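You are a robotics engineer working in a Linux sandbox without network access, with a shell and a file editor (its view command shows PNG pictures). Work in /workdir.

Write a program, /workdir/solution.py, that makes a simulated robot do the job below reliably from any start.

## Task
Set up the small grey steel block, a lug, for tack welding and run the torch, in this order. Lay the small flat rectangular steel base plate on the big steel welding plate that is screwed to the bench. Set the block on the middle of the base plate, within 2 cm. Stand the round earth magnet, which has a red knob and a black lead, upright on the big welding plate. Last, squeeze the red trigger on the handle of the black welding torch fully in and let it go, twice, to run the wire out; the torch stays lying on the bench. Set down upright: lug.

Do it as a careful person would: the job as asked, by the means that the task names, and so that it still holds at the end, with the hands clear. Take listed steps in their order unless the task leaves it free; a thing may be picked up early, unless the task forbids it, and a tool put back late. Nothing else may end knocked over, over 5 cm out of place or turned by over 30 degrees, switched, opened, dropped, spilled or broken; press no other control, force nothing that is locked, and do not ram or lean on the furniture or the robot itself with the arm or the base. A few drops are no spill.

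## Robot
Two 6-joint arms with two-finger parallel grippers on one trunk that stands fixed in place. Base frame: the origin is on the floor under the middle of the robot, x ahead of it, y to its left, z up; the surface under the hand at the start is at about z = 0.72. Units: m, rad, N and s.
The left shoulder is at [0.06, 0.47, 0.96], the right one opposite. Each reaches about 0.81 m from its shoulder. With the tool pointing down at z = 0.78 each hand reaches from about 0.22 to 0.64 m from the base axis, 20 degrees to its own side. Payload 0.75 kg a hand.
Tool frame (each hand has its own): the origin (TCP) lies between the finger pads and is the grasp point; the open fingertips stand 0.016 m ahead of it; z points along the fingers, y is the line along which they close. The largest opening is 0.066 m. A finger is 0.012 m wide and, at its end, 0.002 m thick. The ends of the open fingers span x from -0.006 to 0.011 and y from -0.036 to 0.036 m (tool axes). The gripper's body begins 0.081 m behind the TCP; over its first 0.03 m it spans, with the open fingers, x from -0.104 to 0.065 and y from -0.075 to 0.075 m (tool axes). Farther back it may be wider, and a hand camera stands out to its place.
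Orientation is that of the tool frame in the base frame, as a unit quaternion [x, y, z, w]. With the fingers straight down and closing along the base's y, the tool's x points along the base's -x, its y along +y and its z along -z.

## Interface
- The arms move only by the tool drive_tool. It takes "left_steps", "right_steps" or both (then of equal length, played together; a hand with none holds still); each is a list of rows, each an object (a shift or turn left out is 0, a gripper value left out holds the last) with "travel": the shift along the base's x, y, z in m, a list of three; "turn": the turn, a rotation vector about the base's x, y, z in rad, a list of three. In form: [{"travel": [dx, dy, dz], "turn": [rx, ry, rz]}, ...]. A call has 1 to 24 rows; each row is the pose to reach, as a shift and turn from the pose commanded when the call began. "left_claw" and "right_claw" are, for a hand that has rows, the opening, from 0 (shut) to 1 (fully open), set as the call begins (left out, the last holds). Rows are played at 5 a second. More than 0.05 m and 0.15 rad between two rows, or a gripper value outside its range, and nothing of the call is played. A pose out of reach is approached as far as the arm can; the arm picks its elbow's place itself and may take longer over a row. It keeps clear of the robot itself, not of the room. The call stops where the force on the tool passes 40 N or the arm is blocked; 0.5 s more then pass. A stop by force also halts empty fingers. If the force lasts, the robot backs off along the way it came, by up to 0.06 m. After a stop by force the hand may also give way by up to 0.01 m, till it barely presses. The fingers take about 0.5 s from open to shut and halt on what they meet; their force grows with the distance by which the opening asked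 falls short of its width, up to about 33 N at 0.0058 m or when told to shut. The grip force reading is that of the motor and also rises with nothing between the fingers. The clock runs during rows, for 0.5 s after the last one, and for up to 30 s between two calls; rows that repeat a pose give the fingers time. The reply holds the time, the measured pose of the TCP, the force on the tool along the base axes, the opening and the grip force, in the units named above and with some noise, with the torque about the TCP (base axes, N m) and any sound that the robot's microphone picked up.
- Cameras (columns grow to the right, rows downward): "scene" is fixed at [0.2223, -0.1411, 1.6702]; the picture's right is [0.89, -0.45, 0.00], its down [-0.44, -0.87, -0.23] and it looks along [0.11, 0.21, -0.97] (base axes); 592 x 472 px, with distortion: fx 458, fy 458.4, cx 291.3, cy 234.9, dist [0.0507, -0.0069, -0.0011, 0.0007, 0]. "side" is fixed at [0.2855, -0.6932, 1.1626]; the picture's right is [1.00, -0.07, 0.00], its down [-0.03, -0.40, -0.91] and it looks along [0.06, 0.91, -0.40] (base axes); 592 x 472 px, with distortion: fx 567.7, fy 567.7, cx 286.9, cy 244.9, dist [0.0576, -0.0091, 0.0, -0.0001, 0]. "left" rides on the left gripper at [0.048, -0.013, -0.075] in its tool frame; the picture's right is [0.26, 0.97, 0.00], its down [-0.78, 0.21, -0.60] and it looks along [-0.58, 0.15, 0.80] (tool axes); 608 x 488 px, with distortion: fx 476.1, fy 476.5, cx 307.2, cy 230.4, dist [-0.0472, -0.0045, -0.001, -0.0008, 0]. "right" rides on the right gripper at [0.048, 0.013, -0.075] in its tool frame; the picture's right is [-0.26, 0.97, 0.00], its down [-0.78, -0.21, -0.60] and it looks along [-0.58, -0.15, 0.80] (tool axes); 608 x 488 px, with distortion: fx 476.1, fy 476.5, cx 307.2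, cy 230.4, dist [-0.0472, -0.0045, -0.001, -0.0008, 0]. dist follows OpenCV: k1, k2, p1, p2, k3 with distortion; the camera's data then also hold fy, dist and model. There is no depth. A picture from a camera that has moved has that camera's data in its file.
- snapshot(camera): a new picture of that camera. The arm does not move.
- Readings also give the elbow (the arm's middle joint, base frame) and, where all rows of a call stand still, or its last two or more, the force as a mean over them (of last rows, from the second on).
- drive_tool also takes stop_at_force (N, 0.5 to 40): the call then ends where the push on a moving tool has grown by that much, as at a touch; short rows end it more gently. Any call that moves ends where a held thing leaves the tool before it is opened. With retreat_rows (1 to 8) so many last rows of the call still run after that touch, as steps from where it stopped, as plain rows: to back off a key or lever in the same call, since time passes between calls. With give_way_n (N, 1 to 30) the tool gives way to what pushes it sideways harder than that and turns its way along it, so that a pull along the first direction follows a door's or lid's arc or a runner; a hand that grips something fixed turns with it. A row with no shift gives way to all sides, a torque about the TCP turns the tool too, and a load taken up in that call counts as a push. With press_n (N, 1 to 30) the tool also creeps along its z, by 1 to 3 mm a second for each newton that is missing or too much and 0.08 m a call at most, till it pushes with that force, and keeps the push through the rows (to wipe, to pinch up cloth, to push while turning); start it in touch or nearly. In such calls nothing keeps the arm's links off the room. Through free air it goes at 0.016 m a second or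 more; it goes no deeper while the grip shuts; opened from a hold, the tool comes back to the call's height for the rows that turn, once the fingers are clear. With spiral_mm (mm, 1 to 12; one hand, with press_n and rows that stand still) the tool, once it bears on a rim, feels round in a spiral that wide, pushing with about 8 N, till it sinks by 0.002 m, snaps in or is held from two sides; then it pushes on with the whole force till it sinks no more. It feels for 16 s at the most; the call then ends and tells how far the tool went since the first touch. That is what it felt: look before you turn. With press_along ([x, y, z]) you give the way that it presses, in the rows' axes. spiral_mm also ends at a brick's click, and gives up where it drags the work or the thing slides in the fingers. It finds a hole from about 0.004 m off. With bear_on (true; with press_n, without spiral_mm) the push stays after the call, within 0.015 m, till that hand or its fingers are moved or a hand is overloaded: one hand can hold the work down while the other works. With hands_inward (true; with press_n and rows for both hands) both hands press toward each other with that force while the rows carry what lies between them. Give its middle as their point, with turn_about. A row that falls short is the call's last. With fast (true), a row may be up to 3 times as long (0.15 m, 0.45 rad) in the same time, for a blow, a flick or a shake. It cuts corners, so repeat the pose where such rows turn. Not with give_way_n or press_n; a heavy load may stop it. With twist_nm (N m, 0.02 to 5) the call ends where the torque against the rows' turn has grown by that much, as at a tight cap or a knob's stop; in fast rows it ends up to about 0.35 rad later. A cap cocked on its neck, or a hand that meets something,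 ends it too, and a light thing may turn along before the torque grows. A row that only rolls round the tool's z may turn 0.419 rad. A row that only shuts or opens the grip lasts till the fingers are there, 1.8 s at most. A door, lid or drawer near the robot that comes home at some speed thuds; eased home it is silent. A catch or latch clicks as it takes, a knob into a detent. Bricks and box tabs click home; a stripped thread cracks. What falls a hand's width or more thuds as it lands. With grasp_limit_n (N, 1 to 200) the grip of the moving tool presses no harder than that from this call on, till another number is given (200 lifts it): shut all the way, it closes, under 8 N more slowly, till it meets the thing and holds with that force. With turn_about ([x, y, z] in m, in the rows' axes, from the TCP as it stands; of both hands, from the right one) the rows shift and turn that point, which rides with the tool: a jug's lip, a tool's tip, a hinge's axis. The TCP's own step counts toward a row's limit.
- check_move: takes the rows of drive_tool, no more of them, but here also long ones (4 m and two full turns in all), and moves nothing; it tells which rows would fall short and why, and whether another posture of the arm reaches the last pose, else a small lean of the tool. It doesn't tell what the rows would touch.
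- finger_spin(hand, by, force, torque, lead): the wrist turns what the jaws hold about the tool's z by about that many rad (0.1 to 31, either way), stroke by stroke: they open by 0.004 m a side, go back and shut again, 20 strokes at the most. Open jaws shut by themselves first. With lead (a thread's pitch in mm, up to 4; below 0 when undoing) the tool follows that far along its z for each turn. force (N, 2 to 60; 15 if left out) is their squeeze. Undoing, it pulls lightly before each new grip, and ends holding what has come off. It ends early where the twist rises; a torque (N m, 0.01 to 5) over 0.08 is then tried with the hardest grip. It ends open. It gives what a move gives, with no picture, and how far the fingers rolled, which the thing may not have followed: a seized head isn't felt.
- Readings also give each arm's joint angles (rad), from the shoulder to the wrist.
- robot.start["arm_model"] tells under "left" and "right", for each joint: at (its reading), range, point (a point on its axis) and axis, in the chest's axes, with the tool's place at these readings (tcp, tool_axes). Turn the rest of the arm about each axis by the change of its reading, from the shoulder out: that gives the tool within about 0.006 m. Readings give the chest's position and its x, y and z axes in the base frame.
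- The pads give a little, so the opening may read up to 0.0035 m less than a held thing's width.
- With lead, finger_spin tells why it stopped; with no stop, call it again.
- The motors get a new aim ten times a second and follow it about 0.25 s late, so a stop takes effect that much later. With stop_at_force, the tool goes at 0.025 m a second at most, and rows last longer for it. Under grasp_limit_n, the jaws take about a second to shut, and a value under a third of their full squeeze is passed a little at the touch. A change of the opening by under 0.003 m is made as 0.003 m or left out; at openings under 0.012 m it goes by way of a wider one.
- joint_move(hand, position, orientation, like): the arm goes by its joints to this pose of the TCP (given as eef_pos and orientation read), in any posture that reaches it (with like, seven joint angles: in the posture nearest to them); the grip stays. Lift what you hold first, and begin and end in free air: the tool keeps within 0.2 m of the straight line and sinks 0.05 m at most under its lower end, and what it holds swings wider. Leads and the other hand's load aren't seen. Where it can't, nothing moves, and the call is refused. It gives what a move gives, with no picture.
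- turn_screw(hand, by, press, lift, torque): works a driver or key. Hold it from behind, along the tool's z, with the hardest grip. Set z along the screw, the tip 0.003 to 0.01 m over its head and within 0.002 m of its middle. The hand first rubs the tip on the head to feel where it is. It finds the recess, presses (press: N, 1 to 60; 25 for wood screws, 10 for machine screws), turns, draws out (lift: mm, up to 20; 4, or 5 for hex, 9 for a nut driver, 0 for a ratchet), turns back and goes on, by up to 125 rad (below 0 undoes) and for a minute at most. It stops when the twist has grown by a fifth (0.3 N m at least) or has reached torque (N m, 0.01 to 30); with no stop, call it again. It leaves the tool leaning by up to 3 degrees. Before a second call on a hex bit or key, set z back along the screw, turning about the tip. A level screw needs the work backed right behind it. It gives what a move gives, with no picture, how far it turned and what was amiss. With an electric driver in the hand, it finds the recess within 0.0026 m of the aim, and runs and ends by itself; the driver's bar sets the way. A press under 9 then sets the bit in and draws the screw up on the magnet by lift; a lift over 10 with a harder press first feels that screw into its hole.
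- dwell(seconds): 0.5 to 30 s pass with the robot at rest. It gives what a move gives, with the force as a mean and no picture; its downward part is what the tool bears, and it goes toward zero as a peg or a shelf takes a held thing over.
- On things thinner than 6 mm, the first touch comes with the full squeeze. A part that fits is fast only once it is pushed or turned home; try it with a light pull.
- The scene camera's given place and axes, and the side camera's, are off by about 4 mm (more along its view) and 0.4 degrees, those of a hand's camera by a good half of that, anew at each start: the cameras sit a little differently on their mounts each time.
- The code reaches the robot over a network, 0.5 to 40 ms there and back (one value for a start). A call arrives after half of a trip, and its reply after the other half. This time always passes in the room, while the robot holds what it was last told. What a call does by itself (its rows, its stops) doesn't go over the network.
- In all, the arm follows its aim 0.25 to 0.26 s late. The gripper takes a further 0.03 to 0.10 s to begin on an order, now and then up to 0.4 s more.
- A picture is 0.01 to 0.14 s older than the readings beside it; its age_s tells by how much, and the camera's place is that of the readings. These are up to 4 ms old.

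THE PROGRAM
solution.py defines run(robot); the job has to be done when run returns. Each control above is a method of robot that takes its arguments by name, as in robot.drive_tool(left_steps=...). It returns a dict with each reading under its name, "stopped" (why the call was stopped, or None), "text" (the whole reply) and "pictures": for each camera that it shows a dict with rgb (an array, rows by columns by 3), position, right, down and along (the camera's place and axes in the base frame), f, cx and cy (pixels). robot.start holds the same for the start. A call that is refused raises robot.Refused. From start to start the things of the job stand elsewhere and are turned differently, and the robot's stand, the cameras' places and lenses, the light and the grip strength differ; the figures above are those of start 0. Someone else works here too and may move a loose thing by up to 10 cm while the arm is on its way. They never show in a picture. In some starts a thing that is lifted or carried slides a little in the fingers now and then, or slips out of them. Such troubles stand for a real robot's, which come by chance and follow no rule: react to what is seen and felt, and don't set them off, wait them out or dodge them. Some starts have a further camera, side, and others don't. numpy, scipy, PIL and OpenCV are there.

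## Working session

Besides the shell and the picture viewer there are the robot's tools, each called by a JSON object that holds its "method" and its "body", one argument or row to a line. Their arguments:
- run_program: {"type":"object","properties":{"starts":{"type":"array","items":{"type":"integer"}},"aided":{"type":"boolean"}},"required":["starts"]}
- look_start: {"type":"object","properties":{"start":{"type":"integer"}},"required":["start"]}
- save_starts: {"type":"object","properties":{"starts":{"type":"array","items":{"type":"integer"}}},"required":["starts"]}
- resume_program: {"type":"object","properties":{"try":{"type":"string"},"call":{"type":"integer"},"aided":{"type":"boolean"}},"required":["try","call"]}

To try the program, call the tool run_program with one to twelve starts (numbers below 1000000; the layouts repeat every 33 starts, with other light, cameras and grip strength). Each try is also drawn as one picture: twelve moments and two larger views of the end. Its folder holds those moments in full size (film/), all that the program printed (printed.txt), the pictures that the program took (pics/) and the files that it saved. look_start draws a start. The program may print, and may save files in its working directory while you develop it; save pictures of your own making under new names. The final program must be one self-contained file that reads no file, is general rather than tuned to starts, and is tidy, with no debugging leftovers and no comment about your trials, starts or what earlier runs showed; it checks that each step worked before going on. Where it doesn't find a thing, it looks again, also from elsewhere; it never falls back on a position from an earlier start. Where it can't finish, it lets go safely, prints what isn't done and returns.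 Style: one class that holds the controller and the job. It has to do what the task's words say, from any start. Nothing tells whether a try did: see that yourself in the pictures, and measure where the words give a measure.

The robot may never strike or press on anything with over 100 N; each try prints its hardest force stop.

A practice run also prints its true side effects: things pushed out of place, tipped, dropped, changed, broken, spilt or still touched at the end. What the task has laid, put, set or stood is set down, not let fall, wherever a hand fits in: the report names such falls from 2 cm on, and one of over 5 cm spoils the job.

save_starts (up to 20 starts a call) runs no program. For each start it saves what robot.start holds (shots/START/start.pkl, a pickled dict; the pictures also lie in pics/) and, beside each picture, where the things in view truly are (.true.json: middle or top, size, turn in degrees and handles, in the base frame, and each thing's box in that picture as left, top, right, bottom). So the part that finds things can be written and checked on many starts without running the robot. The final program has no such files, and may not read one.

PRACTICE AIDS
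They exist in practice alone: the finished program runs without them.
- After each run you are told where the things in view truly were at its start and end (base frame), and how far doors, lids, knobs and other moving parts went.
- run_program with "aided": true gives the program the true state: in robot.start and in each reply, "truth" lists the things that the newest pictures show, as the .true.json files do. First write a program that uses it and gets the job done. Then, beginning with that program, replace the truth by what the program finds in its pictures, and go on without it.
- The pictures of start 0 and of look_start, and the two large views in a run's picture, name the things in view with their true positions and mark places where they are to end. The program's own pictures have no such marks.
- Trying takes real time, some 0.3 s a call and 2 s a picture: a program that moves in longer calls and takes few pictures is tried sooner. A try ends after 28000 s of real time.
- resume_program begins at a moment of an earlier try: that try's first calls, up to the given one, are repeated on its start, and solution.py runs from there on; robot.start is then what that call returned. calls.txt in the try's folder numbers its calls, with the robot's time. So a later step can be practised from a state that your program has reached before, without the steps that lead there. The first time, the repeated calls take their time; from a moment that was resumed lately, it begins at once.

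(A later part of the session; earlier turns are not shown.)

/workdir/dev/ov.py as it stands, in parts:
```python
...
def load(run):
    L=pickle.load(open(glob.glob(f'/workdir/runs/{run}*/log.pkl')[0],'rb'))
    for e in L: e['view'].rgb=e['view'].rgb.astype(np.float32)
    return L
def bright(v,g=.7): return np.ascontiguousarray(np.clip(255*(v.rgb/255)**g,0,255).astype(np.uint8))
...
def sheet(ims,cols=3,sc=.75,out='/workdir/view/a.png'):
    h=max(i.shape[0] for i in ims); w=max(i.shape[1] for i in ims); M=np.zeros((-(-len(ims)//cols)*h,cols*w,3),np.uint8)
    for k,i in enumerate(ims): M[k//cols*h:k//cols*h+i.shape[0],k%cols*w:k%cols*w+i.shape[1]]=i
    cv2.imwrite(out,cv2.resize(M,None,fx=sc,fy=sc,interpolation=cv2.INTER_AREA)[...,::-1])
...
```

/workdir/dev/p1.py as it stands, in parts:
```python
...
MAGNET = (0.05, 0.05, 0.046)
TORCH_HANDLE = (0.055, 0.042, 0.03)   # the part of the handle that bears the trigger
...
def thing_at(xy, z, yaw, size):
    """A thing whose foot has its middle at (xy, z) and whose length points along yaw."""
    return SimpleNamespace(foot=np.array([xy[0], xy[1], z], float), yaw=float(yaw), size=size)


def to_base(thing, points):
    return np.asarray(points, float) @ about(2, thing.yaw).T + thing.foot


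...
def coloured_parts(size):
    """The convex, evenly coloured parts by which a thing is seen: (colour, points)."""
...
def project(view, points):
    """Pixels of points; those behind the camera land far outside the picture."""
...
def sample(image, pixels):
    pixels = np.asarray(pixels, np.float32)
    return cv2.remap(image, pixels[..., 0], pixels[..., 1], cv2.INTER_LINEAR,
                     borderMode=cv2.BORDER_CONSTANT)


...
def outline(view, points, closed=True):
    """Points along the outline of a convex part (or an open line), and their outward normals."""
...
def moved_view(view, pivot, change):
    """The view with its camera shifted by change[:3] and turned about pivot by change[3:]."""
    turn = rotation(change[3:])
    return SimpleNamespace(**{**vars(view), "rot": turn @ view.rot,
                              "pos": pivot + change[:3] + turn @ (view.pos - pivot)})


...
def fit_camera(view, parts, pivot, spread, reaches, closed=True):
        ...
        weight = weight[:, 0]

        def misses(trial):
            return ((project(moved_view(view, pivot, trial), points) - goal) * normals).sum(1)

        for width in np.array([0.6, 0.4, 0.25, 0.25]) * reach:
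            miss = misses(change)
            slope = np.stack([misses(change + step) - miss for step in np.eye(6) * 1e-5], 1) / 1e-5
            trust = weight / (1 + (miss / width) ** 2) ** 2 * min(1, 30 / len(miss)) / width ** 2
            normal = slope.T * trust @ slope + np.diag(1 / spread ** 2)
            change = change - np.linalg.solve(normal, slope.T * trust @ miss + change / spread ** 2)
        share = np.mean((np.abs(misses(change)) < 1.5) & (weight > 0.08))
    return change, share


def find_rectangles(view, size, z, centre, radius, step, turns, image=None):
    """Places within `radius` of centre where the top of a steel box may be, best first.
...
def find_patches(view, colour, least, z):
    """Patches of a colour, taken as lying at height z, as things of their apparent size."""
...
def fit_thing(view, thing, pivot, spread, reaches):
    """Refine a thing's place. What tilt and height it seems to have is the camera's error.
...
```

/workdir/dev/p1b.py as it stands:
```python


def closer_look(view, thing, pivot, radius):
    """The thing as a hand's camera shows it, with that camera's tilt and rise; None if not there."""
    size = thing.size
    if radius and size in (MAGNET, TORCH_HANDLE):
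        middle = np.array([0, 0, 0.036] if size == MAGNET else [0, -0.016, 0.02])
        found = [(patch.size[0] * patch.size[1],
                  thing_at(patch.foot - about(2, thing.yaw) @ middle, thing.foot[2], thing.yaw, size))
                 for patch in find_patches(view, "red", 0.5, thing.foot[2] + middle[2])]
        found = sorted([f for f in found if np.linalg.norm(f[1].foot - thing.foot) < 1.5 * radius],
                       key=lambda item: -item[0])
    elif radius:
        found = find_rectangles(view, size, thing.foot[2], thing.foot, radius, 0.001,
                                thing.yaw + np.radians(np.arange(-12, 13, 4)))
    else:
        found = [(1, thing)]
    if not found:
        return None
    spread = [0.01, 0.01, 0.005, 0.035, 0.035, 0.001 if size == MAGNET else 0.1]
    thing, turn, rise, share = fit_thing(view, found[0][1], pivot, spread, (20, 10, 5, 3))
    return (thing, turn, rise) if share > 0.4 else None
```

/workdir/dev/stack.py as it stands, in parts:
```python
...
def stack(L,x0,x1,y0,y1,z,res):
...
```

View /workdir/view/a.png

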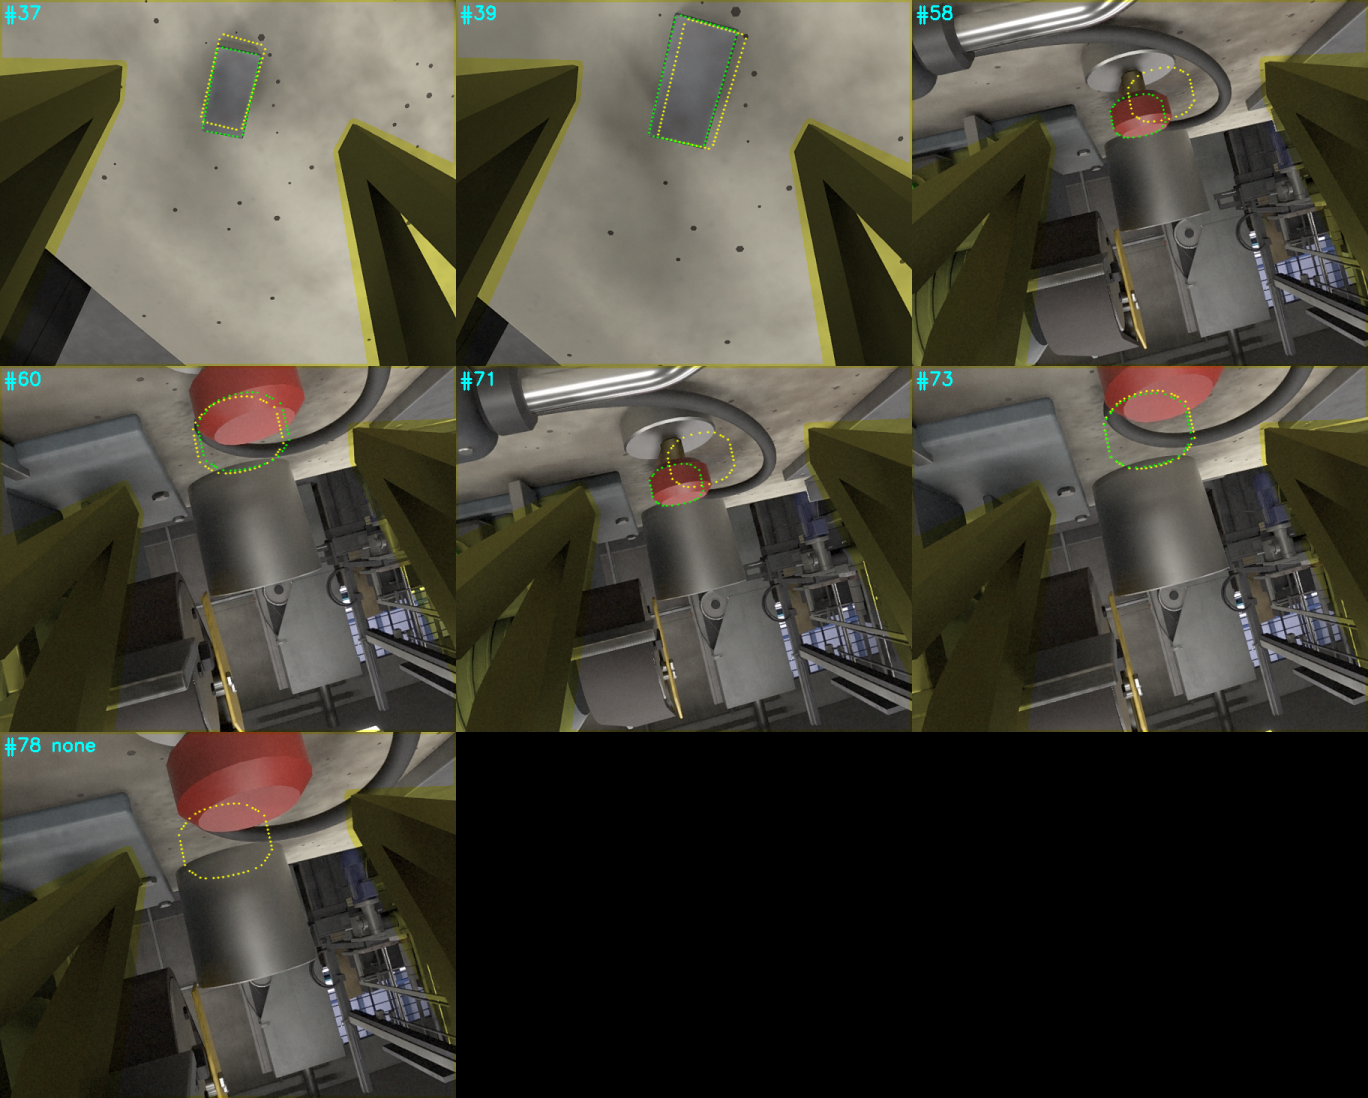

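```bash
cd /workdir; grep -E '^(  #|PLAN|DRAG|Try)' runs/006_start7/printed.txt | cut -c1-150 | sed -n '3,26p;46,70p'; cat > dev/t10.py <<'E'
import pickle,glob,numpy as np
np.set_printoptions(suppress=True,precision=1,linewidth=200)
for f in sorted(glob.glob('/workdir/runs/006*/joints.pkl')):
    J=pickle.load(open(f,'rb')); print(f)
    for h in ('left','right'):
      for j in (0,1,2,4):
        X=[(e['s1'][j]-e['s0'][j],(e['qg'][j]-e['qr'][j])*1000+(e['s1'][j]-e['s0'][j])*e['f0'][j]*1000,(e['qg'][j]-e['q0'][j])*1000) for e in J if e['hand']==h and not e['touch'] and not e['hold'] and abs(e['qg']-e['q0']).max()<.25]
        X=np.array(X).reshape(-1,3); m=(abs(X[:,0])>1.5)&(abs(X[:,2])>6)
        print(h,j,'band',X[m,1]/X[m,0],'same',X[abs(X[:,0])<.1,1])
E
python dev/t10.py | cut -c1-200
```

```text
PLAN steel base plate left cost 0.1 turn 180 lean 0 goal (490.0,260.0,732) -130.0
  #5 t18.2 l to (247.2,10.2,821.0) 49.0 0.0 err [-2.3 -0.5  2. ] [0.2 1.1] F[ 0. -4.  5.] w66.0 [12.  5.]
  #6 sight (261.0,26.0,720) -131.0 -> (257.2,24.8,720) -132.8 share 1.00 tilt [ 1.  -1.5 -0. ] rise 2.3 mount 0.93
  #7 t19.9 l to (259.9,27.8,764.0) 47.2 0.0 err [ 1.   4.1 -0.9] [0.2 0.1] F[ 2. -6.  6.] w66.0 [12.  5.]
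  #8 sight (257.2,24.8,720) -132.8 -> (259.6,26.0,720) -132.1 share 1.00 tilt [ 1.7 -1.6 -0. ] rise 0.2 mount 1.00
  #9 t21.2 l to (262.3,29.0,752.0) 47.9 0.0 err [-1.3  0.2 -1.1] [-0.4  0.1] F[-4.  6.  4.] w66.0 [12.   6.5]
  #10 sight (259.6,26.0,720) -132.1 -> (259.9,26.2,720) -132.1 share 0.99 tilt [ 1.9 -1.6 -0. ] rise 0.2 mount 1.00
  #11 t22.3 l to (262.6,29.2,752.0) 47.9 0.0 err [-0.7 -0.2 -0.8] [ 0.1 -0.3] F[-6.  8.  3.] w66.0 [12.2  6.5]
  #12 t23.8 l to (262.6,29.2,733.0) 47.9 0.0 err [-0.1 -0.   4.6] [ 0.1 -0.1] F[-3.  8. 13.] w66.0 touch
  #13 fingers 0.0 w 59.8 grip 21.9 at (262.0,29.5,737.7) 48.0 -0.2 None
  #14 t26.8 l to (262.0,29.5,767.7) 48.0 -0.2 err [ -3.1   5.8 -14.5] [0.1 0.6] F[  5. -12. -13.] w59.8 [12.2  6.5]
  #15 t27.7 l to (262.0,29.5,767.7) 48.0 -0.2 err [1.4 1.  0.2] [-0.   0.4] F[  6. -10. -11.] w59.8 [12.2  6.5]
  #16 t32.2 l to (492.6,263.1,778.0) 50.0 0.0 err [-5.  -9.   1.4] [-0.1 -1.9] F[  4.  -2. -14.] w59.8 [12.2  6.5]
  #17 t33.2 l to (492.6,263.1,770.0) 50.0 0.0 err [ 2.8 -0.4  8.9] [ 0.  -0.2] F[-2.  0.  0.] w59.8 [12.2  6.5]
  #18 t34.1 l to (492.6,263.1,770.0) 50.0 0.0 err [ 1.6  1.8 -0.3] [0.  0.3] F[-17.   7.   0.] w59.8 [12.2  6.5]
  #19 t35.4 l to (492.6,263.1,751.0) 50.0 0.0 err [-2.2  0.9  1.5] [ 0.3 -0.2] F[-1.  2.  2.] w59.8 touch
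  #20 t36.3 l to (492.6,263.1,746.0) 50.0 0.0 err [-0.6 -0.7  4.1] [ 0. -0.] F[ 5. -0.  3.] w59.8 touch
  #21 t37.2 l to (492.6,263.1,741.0) 50.0 0.0 err [-0.2 -0.8  8.7] [-0.1  0. ] F[-11.   6.  10.] w59.8 touch
  #22 t38.3 l to (492.6,263.1,743.0) 50.0 0.0 err [-0.1 -1.   6.9] [-0.1  0. ] F[-1.  2. -2.] w59.8 touch
  #23 fingers 1.0 w 66.0 grip 0.0 at (493.2,261.8,749.9) 49.9 0.2 None
  #24 t41.4 l to (493.1,261.6,809.9) 49.9 0.2 err [-0.3 -1.2 -3.2] [ 0.  -0.4] F[-2.  1. -9.] w66.0 [12.2  4.8]
  #26 t49.2 l to (0.0,210.0,970.0) -103.1 0.0 err [ 1.6 -3.7  3.4] [-0.1  0.3] F[ -2. -12.   0.] w66.0 [12.2  4.8]
PLAN steel lug left cost 0.1 turn 180 lean 0 goal (490.0,258.0,740) 90.0
  #28 t53.7 l to (309.1,268.0,830.0) 267.0 0.0 err [-5.7  3.   1.3] [-0.   0.2] F[-10.   6.   3.] w66.0 [12.2  4.8]
  #50 sight (566.0,-137.0,720) -33.0 -> (566.8,-126.7,720) -33.0 share 0.77 tilt [-1.2 -0.3  0. ] rise 0.2 mount 0.79
  #51 t91.3 r to (538.3,-114.6,799.2) -23.0 40.0 err [0.2 0.2 0.8] [-0.1 -0. ] F[-14. -15.   5.] w66.0 [12.  5.]
  #52 sight (566.8,-126.7,720) -33.0 -> (564.4,-128.1,720) -33.0 share 0.79 tilt [-2.  -0.4  0. ] rise -0.2 mount 0.79
  #53 t92.6 r to (543.0,-119.0,790.0) -23.0 40.0 err [ 0.  -0.3  1.4] [-0.1 -0.1] F[2. 3. 4.] w66.0 [12.   5.1]
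  #54 t94.3 r to (563.7,-127.8,763.2) -23.0 40.0 err [-1.6 -0.3 -1.8] [ 0.1 -0.2] F[-14. -13.   7.] w66.0 [12.   8.2]
  #55 fingers 0.0 w 31.3 grip 22.1 at (563.1,-127.3,761.7) -22.4 39.9 None
  #56 t97.3 r to (563.1,-127.3,791.7) -22.4 39.9 err [ -5.2  -4.5 -21.2] [-0.  -0.9] F[ 14.  14. -13.] w31.3 [12.   8.2]
  #57 t98.2 r to (563.1,-127.3,791.7) -22.4 39.9 err [ 0.8  0.  -1.7] [-0.2 -0. ] F[ 15.  17. -12.] w31.3 [12.   8.2]
  #58 t101.5 r to (459.3,59.6,805.2) 30.0 40.0 err [ 5.  -0.2  0.3] [-0.  -1.2] F[ 4.  7. -4.] w31.3 [12.   8.2]
  #59 t102.4 r to (459.3,59.6,797.2) 30.0 40.0 err [-2.3 -4.4 -3.6] [ 0.  -0.7] F[10. 14. -5.] w31.3 [12.   8.2]
  #60 t103.4 r to (459.3,59.6,797.2) 30.0 40.0 err [0.6 3.8 7.9] [-0.2  1. ] F[ -7. -14.  -2.] w31.3 [12.   8.2]
  #61 t104.3 r to (459.3,59.6,797.2) 30.0 40.0 err [-0.9  0.2  1.7] [ 0.5 -0. ] F[-1. -1. -1.] w31.3 [12.   8.2]
  #62 t105.6 r to (459.3,59.6,778.2) 30.0 40.0 err [2.6 2.4 9.8] [-0.   0.3] F[-11. -18.   4.] w31.3 touch
  #63 t106.5 r to (459.3,59.6,773.2) 30.0 40.0 err [3.1 1.7 9. ] [-0.4  0.4] F[-10. -18.   4.] w31.3 touch
  #64 t107.4 r to (459.3,59.6,768.2) 30.0 40.0 err [ 3.7  1.9 10.5] [-0.4  0.7] F[ -8. -12.   5.] w31.3 touch
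  #65 t108.3 r to (459.3,59.6,763.2) 30.0 40.0 err [ 4.5  1.2 11.3] [-0.4  0.6] F[ -8. -16.   5.] w31.3 touch
  #66 t109.2 r to (459.3,59.6,758.2) 30.0 40.0 err [ 5.1  2.1 15.9] [-0.3  0.9] F[-10. -17.   8.] w31.3 touch
  #67 t110.2 r to (459.3,59.6,760.2) 30.0 40.0 err [ 4.9  2.7 13.6] [0.2 1.2] F[10. 18. -4.] w31.3 touch
  #68 fingers 1.0 w 66.0 grip 0.2 at (463.8,62.3,773.7) 30.2 41.0 None
  #69 t113.6 r to (429.8,42.5,818.9) 30.2 41.0 err [3.1 2.  2.4] [-0.2  0.1] F[10. 18. -9.] w66.0 [12.   8.2]
  #71 t121.0 r to (0.0,-210.0,970.0) 103.1 0.0 err [1.2 2.5 8.1] [-0.5  0.6] F[-2. 11.  0.] w66.0 [12.   8.2]
  #74 t129.9 r to (460.0,-269.4,833.3) -90.0 -20.0 err [-1.7  0.6 -2.4] [-0.3  0.9] F[-9. -3.  4.] w66.0 [12.   8.2]
  #75 sight (460.0,-256.0,720) -90.0 -> (457.1,-259.0,720) -91.1 share 0.70 tilt [0.3 3.5 0. ] rise 3.9 mount 0.96
  #76 t131.5 r to (456.7,-281.3,784.4) -91.1 -20.0 err [-2.4 -2.1 -0.3] [0.3 0. ] F[2. 1. 5.] w66.0 [12.   8.2]
  #77 sight (457.1,-259.0,720) -91.1 -> (457.3,-258.7,720) -90.8 share 0.71 tilt [0.8 5.  0. ] rise 1.8 mount 1.00
/workdir/runs/006_start2/joints.pkl
left 0 band [1.4 3.4 3.3] same [ 3.  -2.8 -1.1 -2.  -0.6]
left 1 band [24.5] same [  5.   -0.6 -16.5   3.6   6.3  -5.    9.3   1.7]
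left 2 band [ 2.4  5.9 -0.7  4.8] same [-10.7  -0.5 -12.4  -1.9   1.6]
left 4 band [-1.3  0.1  4.1] same [11.4 -1.4 -9.1 -5.  10.3]
right 0 band [] same [  0.6  -1.  -11.9 -13.  -12.3 -10.9]
right 1 band [18.] same [ -4.3   2.8  -8.9 -12.6 -11.5]
right 2 band [] same [11.  -1.4 -1.4  5.1 -6. ]
right 4 band [-2.] same [-3.5 -3.5 -8.   6. ]
/workdir/runs/006_start28/joints.pkl
left 0 band [] same []
left 1 band [] same []
left 2 band [] same []
left 4 band [] same []
right 0 band [5.4] same [-0.7  0.7 -2.3 -1.   6.5 -5.4]
right 1 band [] same [ -2.    0.4 -15.2   0.6   0.3 -14.3   0.2   0.7   0.2   1.4   1.4   2.3]
right 2 band [ 7.7 11.1 11.6  8.7 -3.3] same [-2.   1.1 -5.1  0.8 -3.6 -1.9 -3.1  1.5]
right 4 band [4.  6.3] same [ 0.5  1.4  4.8 -1.   1.6 -9.3  2.2 -0.   8.9]
/workdir/runs/006_start30/joints.pkl
left 0 band [3.7] same [ 1.4 -3.8]
left 1 band [47.1] same [ 1.4 -2.3]
left 2 band [-5.5] same []
left 4 band [] same [ 4.9 99.8]
right 0 band [] same []
right 1 band [] same []
right 2 band [] same []
right 4 band [] same []
/workdir/runs/006_start7/joints.pkl
left 0 band [3.9 3.6] same [-5.2  2.7 -0.7  0.4]
left 1 band [] same [  6.5   0.  -12.3  -0.9   2.9  -5.7 -23.7]
left 2 band [ 7.4  5.3 -2.9] same [-17.1  -0.2  -0.7]
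left 4 band [] same [ 9.4  5.9 -8.  -0.5  3.2  6.4  0.9]
right 0 band [ 1.1 -0.8] same [ 0.2  0.5 -0.5  4.6  1.8  0.8]
right 1 band [18.1] same [ 1.1  2.6  2.4 -6.3  1.7  0.1]
right 2 band [ 5.2 10.2  6.   6.8] same [ 0.9  0.4 -4.7]
right 4 band [2.1 1.9 1.1 0. ] same [ 7.3 -9.3  9.5]
```

```bash
cd /workdir/dev; cat > t11.py <<'E'
from ov import *
ims=[]
def flat(v,W,z=.02,st=.001):
    g=np.stack([*np.meshgrid(np.arange(-.2,.05,st),np.arange(.07,-.15,-st)),np.full((220,250),z)],-1)
    return sample(v.rgb,project(v,to_base(W,g)))
for run in ['005','006_start2/','006_start7','006_start28']:
    L=[e for e in load(run.rstrip('/')) if e['cam']=='scene'] if run!='006_start2/' else [e for e in pickle.load(open('/workdir/runs/006_start2/log.pkl','rb')) if e['cam']=='scene']
    for e in L: e['view'].rgb=e['view'].rgb.astype(np.float32)
    W=L[-1]['plate']; k=[i for i,e in enumerate(L) if e['T']['steel base plate']['centre'][2]>.73][0]
    a,b,c=[flat(L[i]['view'],W) for i in (0,k,k+1)]
    def d(p,q):
        r=np.log(cv2.GaussianBlur(q,(0,0),1.5).mean(2)+5)-np.log(cv2.GaussianBlur(p,(0,0),1.5).mean(2)+5); print(run,np.median(r)); r-=np.median(r)
        return np.repeat(np.clip(128+300*r,0,255)[...,None],3,2)
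    ims+=[np.clip(x,0,255).astype(np.uint8) for x in (a*2,b*2,c*2,d(a,b),d(b,c))]
sheet(ims,5,1.05)
E
python t11.py
```

```text
005 -0.00203228
005 -0.005117655
006_start2/ -0.0028443336
006_start2/ 0.0003118515
006_start7 -0.0035216808
006_start7 -0.0041644573
006_start28 0.0
006_start28 0.0
```

View /workdir/view/a.png

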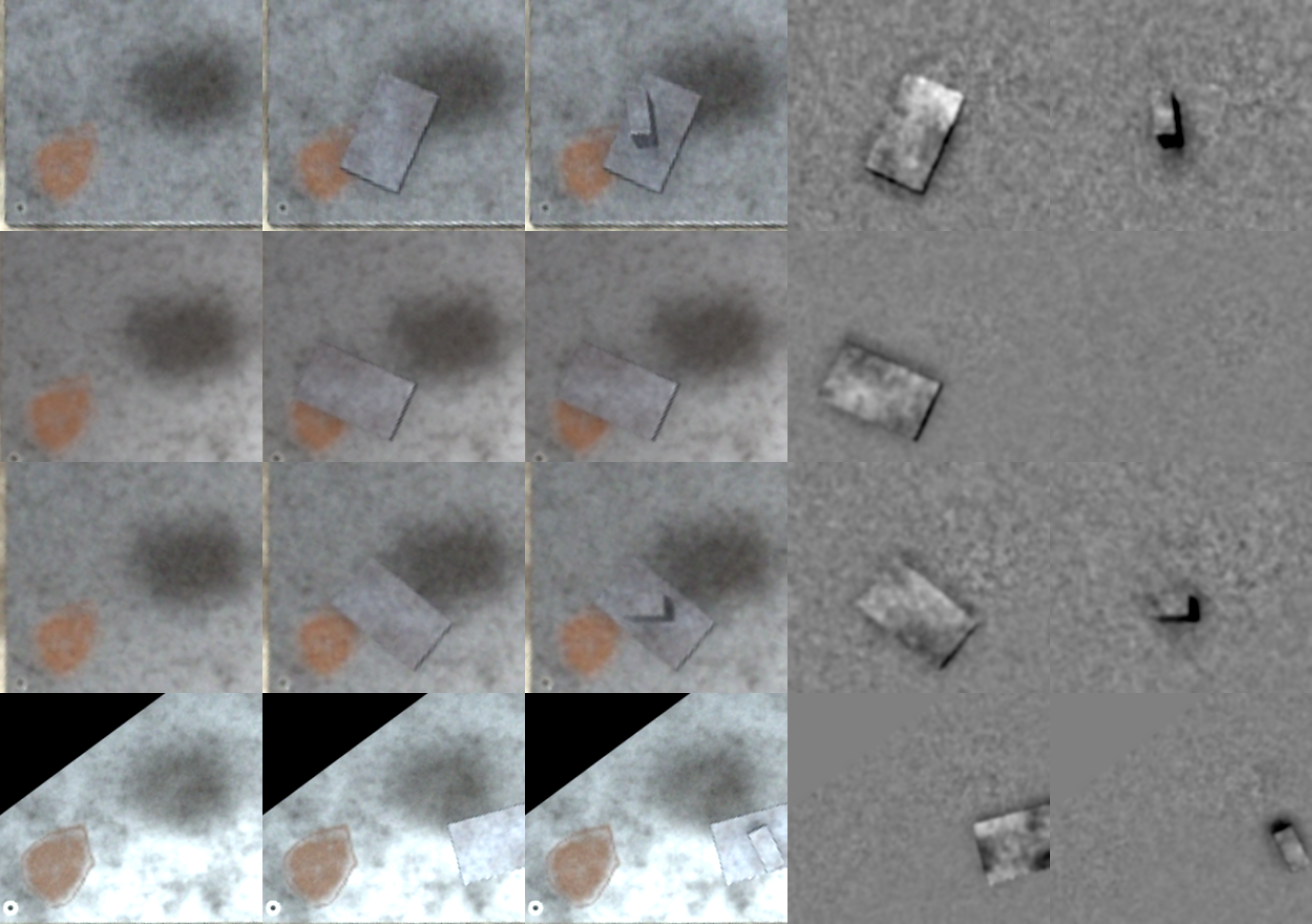

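```bash
cd /workdir/dev; python - <<'E'
s=open('p1.py').read()
s=s.replace("min(1, 30 / len(miss)) / width ** 2","min(1, 30 / len(miss)) / width")
open('p1.py','w').write(s)
s=open('ov.py').read()
s=s.replace("glob.glob(f'/workdir/runs/{run}*/log.pkl')[0]","sorted(glob.glob(f'/workdir/runs/{run}*/log.pkl'),key=len)[0]")
open('ov.py','w').write(s)
E
cat > p1b.py <<'E'


def closer_look(view, thing, pivot, radius):
    """The thing as a hand's camera shows it, with that camera's tilt and rise; None if not there."""
    size, level = thing.size, thing.foot[2]
    if radius and size in (MAGNET, TORCH_HANDLE):
        middle = to_base(thing, [0, 0, 0.036] if size == MAGNET else [0, -0.016, 0.02])
        found = []
        for patch in find_patches(view, "red", 0.5, middle[2]):
            ray = patch.foot - view.pos
            shift = view.pos + ray * (ray @ (middle - view.pos)) / (ray @ ray) - middle
            if np.linalg.norm(shift) < radius:
                found.append((patch.size[1], thing_at(thing.foot + shift, level + shift[2], thing.yaw, size)))
        found.sort(key=lambda item: -item[0])
    elif radius:
        found = find_rectangles(view, size, thing.foot[2], thing.foot, radius, 0.001,
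                                thing.yaw + np.radians(np.arange(-12, 13, 4)))
    else:
        found = [(1, thing)]
    if not found:
        return None
    spread = [0.01, 0.01, 0.006, 0.03, 0.03, 0.001 if size == MAGNET else 0.1]
    thing, turn, rise, share = fit_thing(view, found[0][1], pivot, spread, (24, 12, 6, 3))
    rise -= thing.foot[2] - level
    thing.foot[2] = level
    return (thing, turn, rise) if share > 0.5 else None
E
cat > t12.py <<'E'
from ov import *
ims=[]
for run,ns in [('005',[60,62,84,86]),('006_start2',[58,71]),('006_start7',[50,52,75,77]),('006_start28',None)]:
    L=[e for e in load(run) if 'thing' in e and e['thing'].size in (MAGNET,TORCH_HANDLE) and (ns is None or e['n'] in ns)][-4 if ns else -2:]
    for e in L:
        v=e['view']; r=closer_look(v,e['thing'],e['pose'][0],e['radius']); im=bright(v); t=e['thing']
        if r:
            v=moved_view(v,e['pose'][0],np.r_[0,0,r[2],Rotation.from_matrix(r[1]).as_rotvec()]); t=r[0]; print(run,e['n'],(t.foot-e['thing'].foot)*1000//1,round(r[2]*1000,1),np.degrees(Rotation.from_matrix(r[1]).as_rotvec()).round(1))
        c=project(v,to_base(t,[0.01,0,.03])); k=1.6
        A=np.array([[k,0,170-k*c[0]],[0,k,170-k*c[1]]]); im=cv2.warpAffine(im,A,(340,340),flags=cv2.INTER_CUBIC)
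        for _,p in coloured_parts(t.size):
            for x,y in ((project(v,outline(v,to_base(t,p))[0])-c)*k+170)[::2]: cv2.circle(im,(int(x*8),int(y*8)),6,(0,255,0),-1,cv2.LINE_AA,3)
        ims.append(im)
sheet(ims,4,1)
E
python t12.py
```

```text
005 60 [7. 1. 0.] -9.4 [-0.3  0.1  0. ]
005 62 [-11.   5.   0.] -5.6 [-0.7  0.4  0. ]
005 84 [ 1. -1.  0.] -3.6 [-0.2  0.4  0. ]
005 86 [ 2. -3.  0.] -0.2 [-0.4  0.5  0. ]
006_start2 58 [ 12. -11.   0.] -4.1 [ 0.9 -0.   0. ]
006_start2 71 [ 12. -11.   0.] -4.9 [0.9 0.3 0. ]
006_start7 50 [ 0. 10.  0.] 0.5 [-0.9 -0.2  0. ]
006_start7 52 [-3. -2.  0.] -0.4 [-0.6 -0.1  0. ]
006_start7 75 [-1. -2.  0.] 6.8 [0.4 1.6 0. ]
006_start7 77 [0. 0. 0.] -1.7 [ 0.4  1.2 -0. ]
006_start28 70 [-4.  4.  0.] 1.6 [ 0.2  1.1 -0. ]
006_start28 72 [ 0. -4.  0.] -0.3 [-0.1  0.6  0. ]
```

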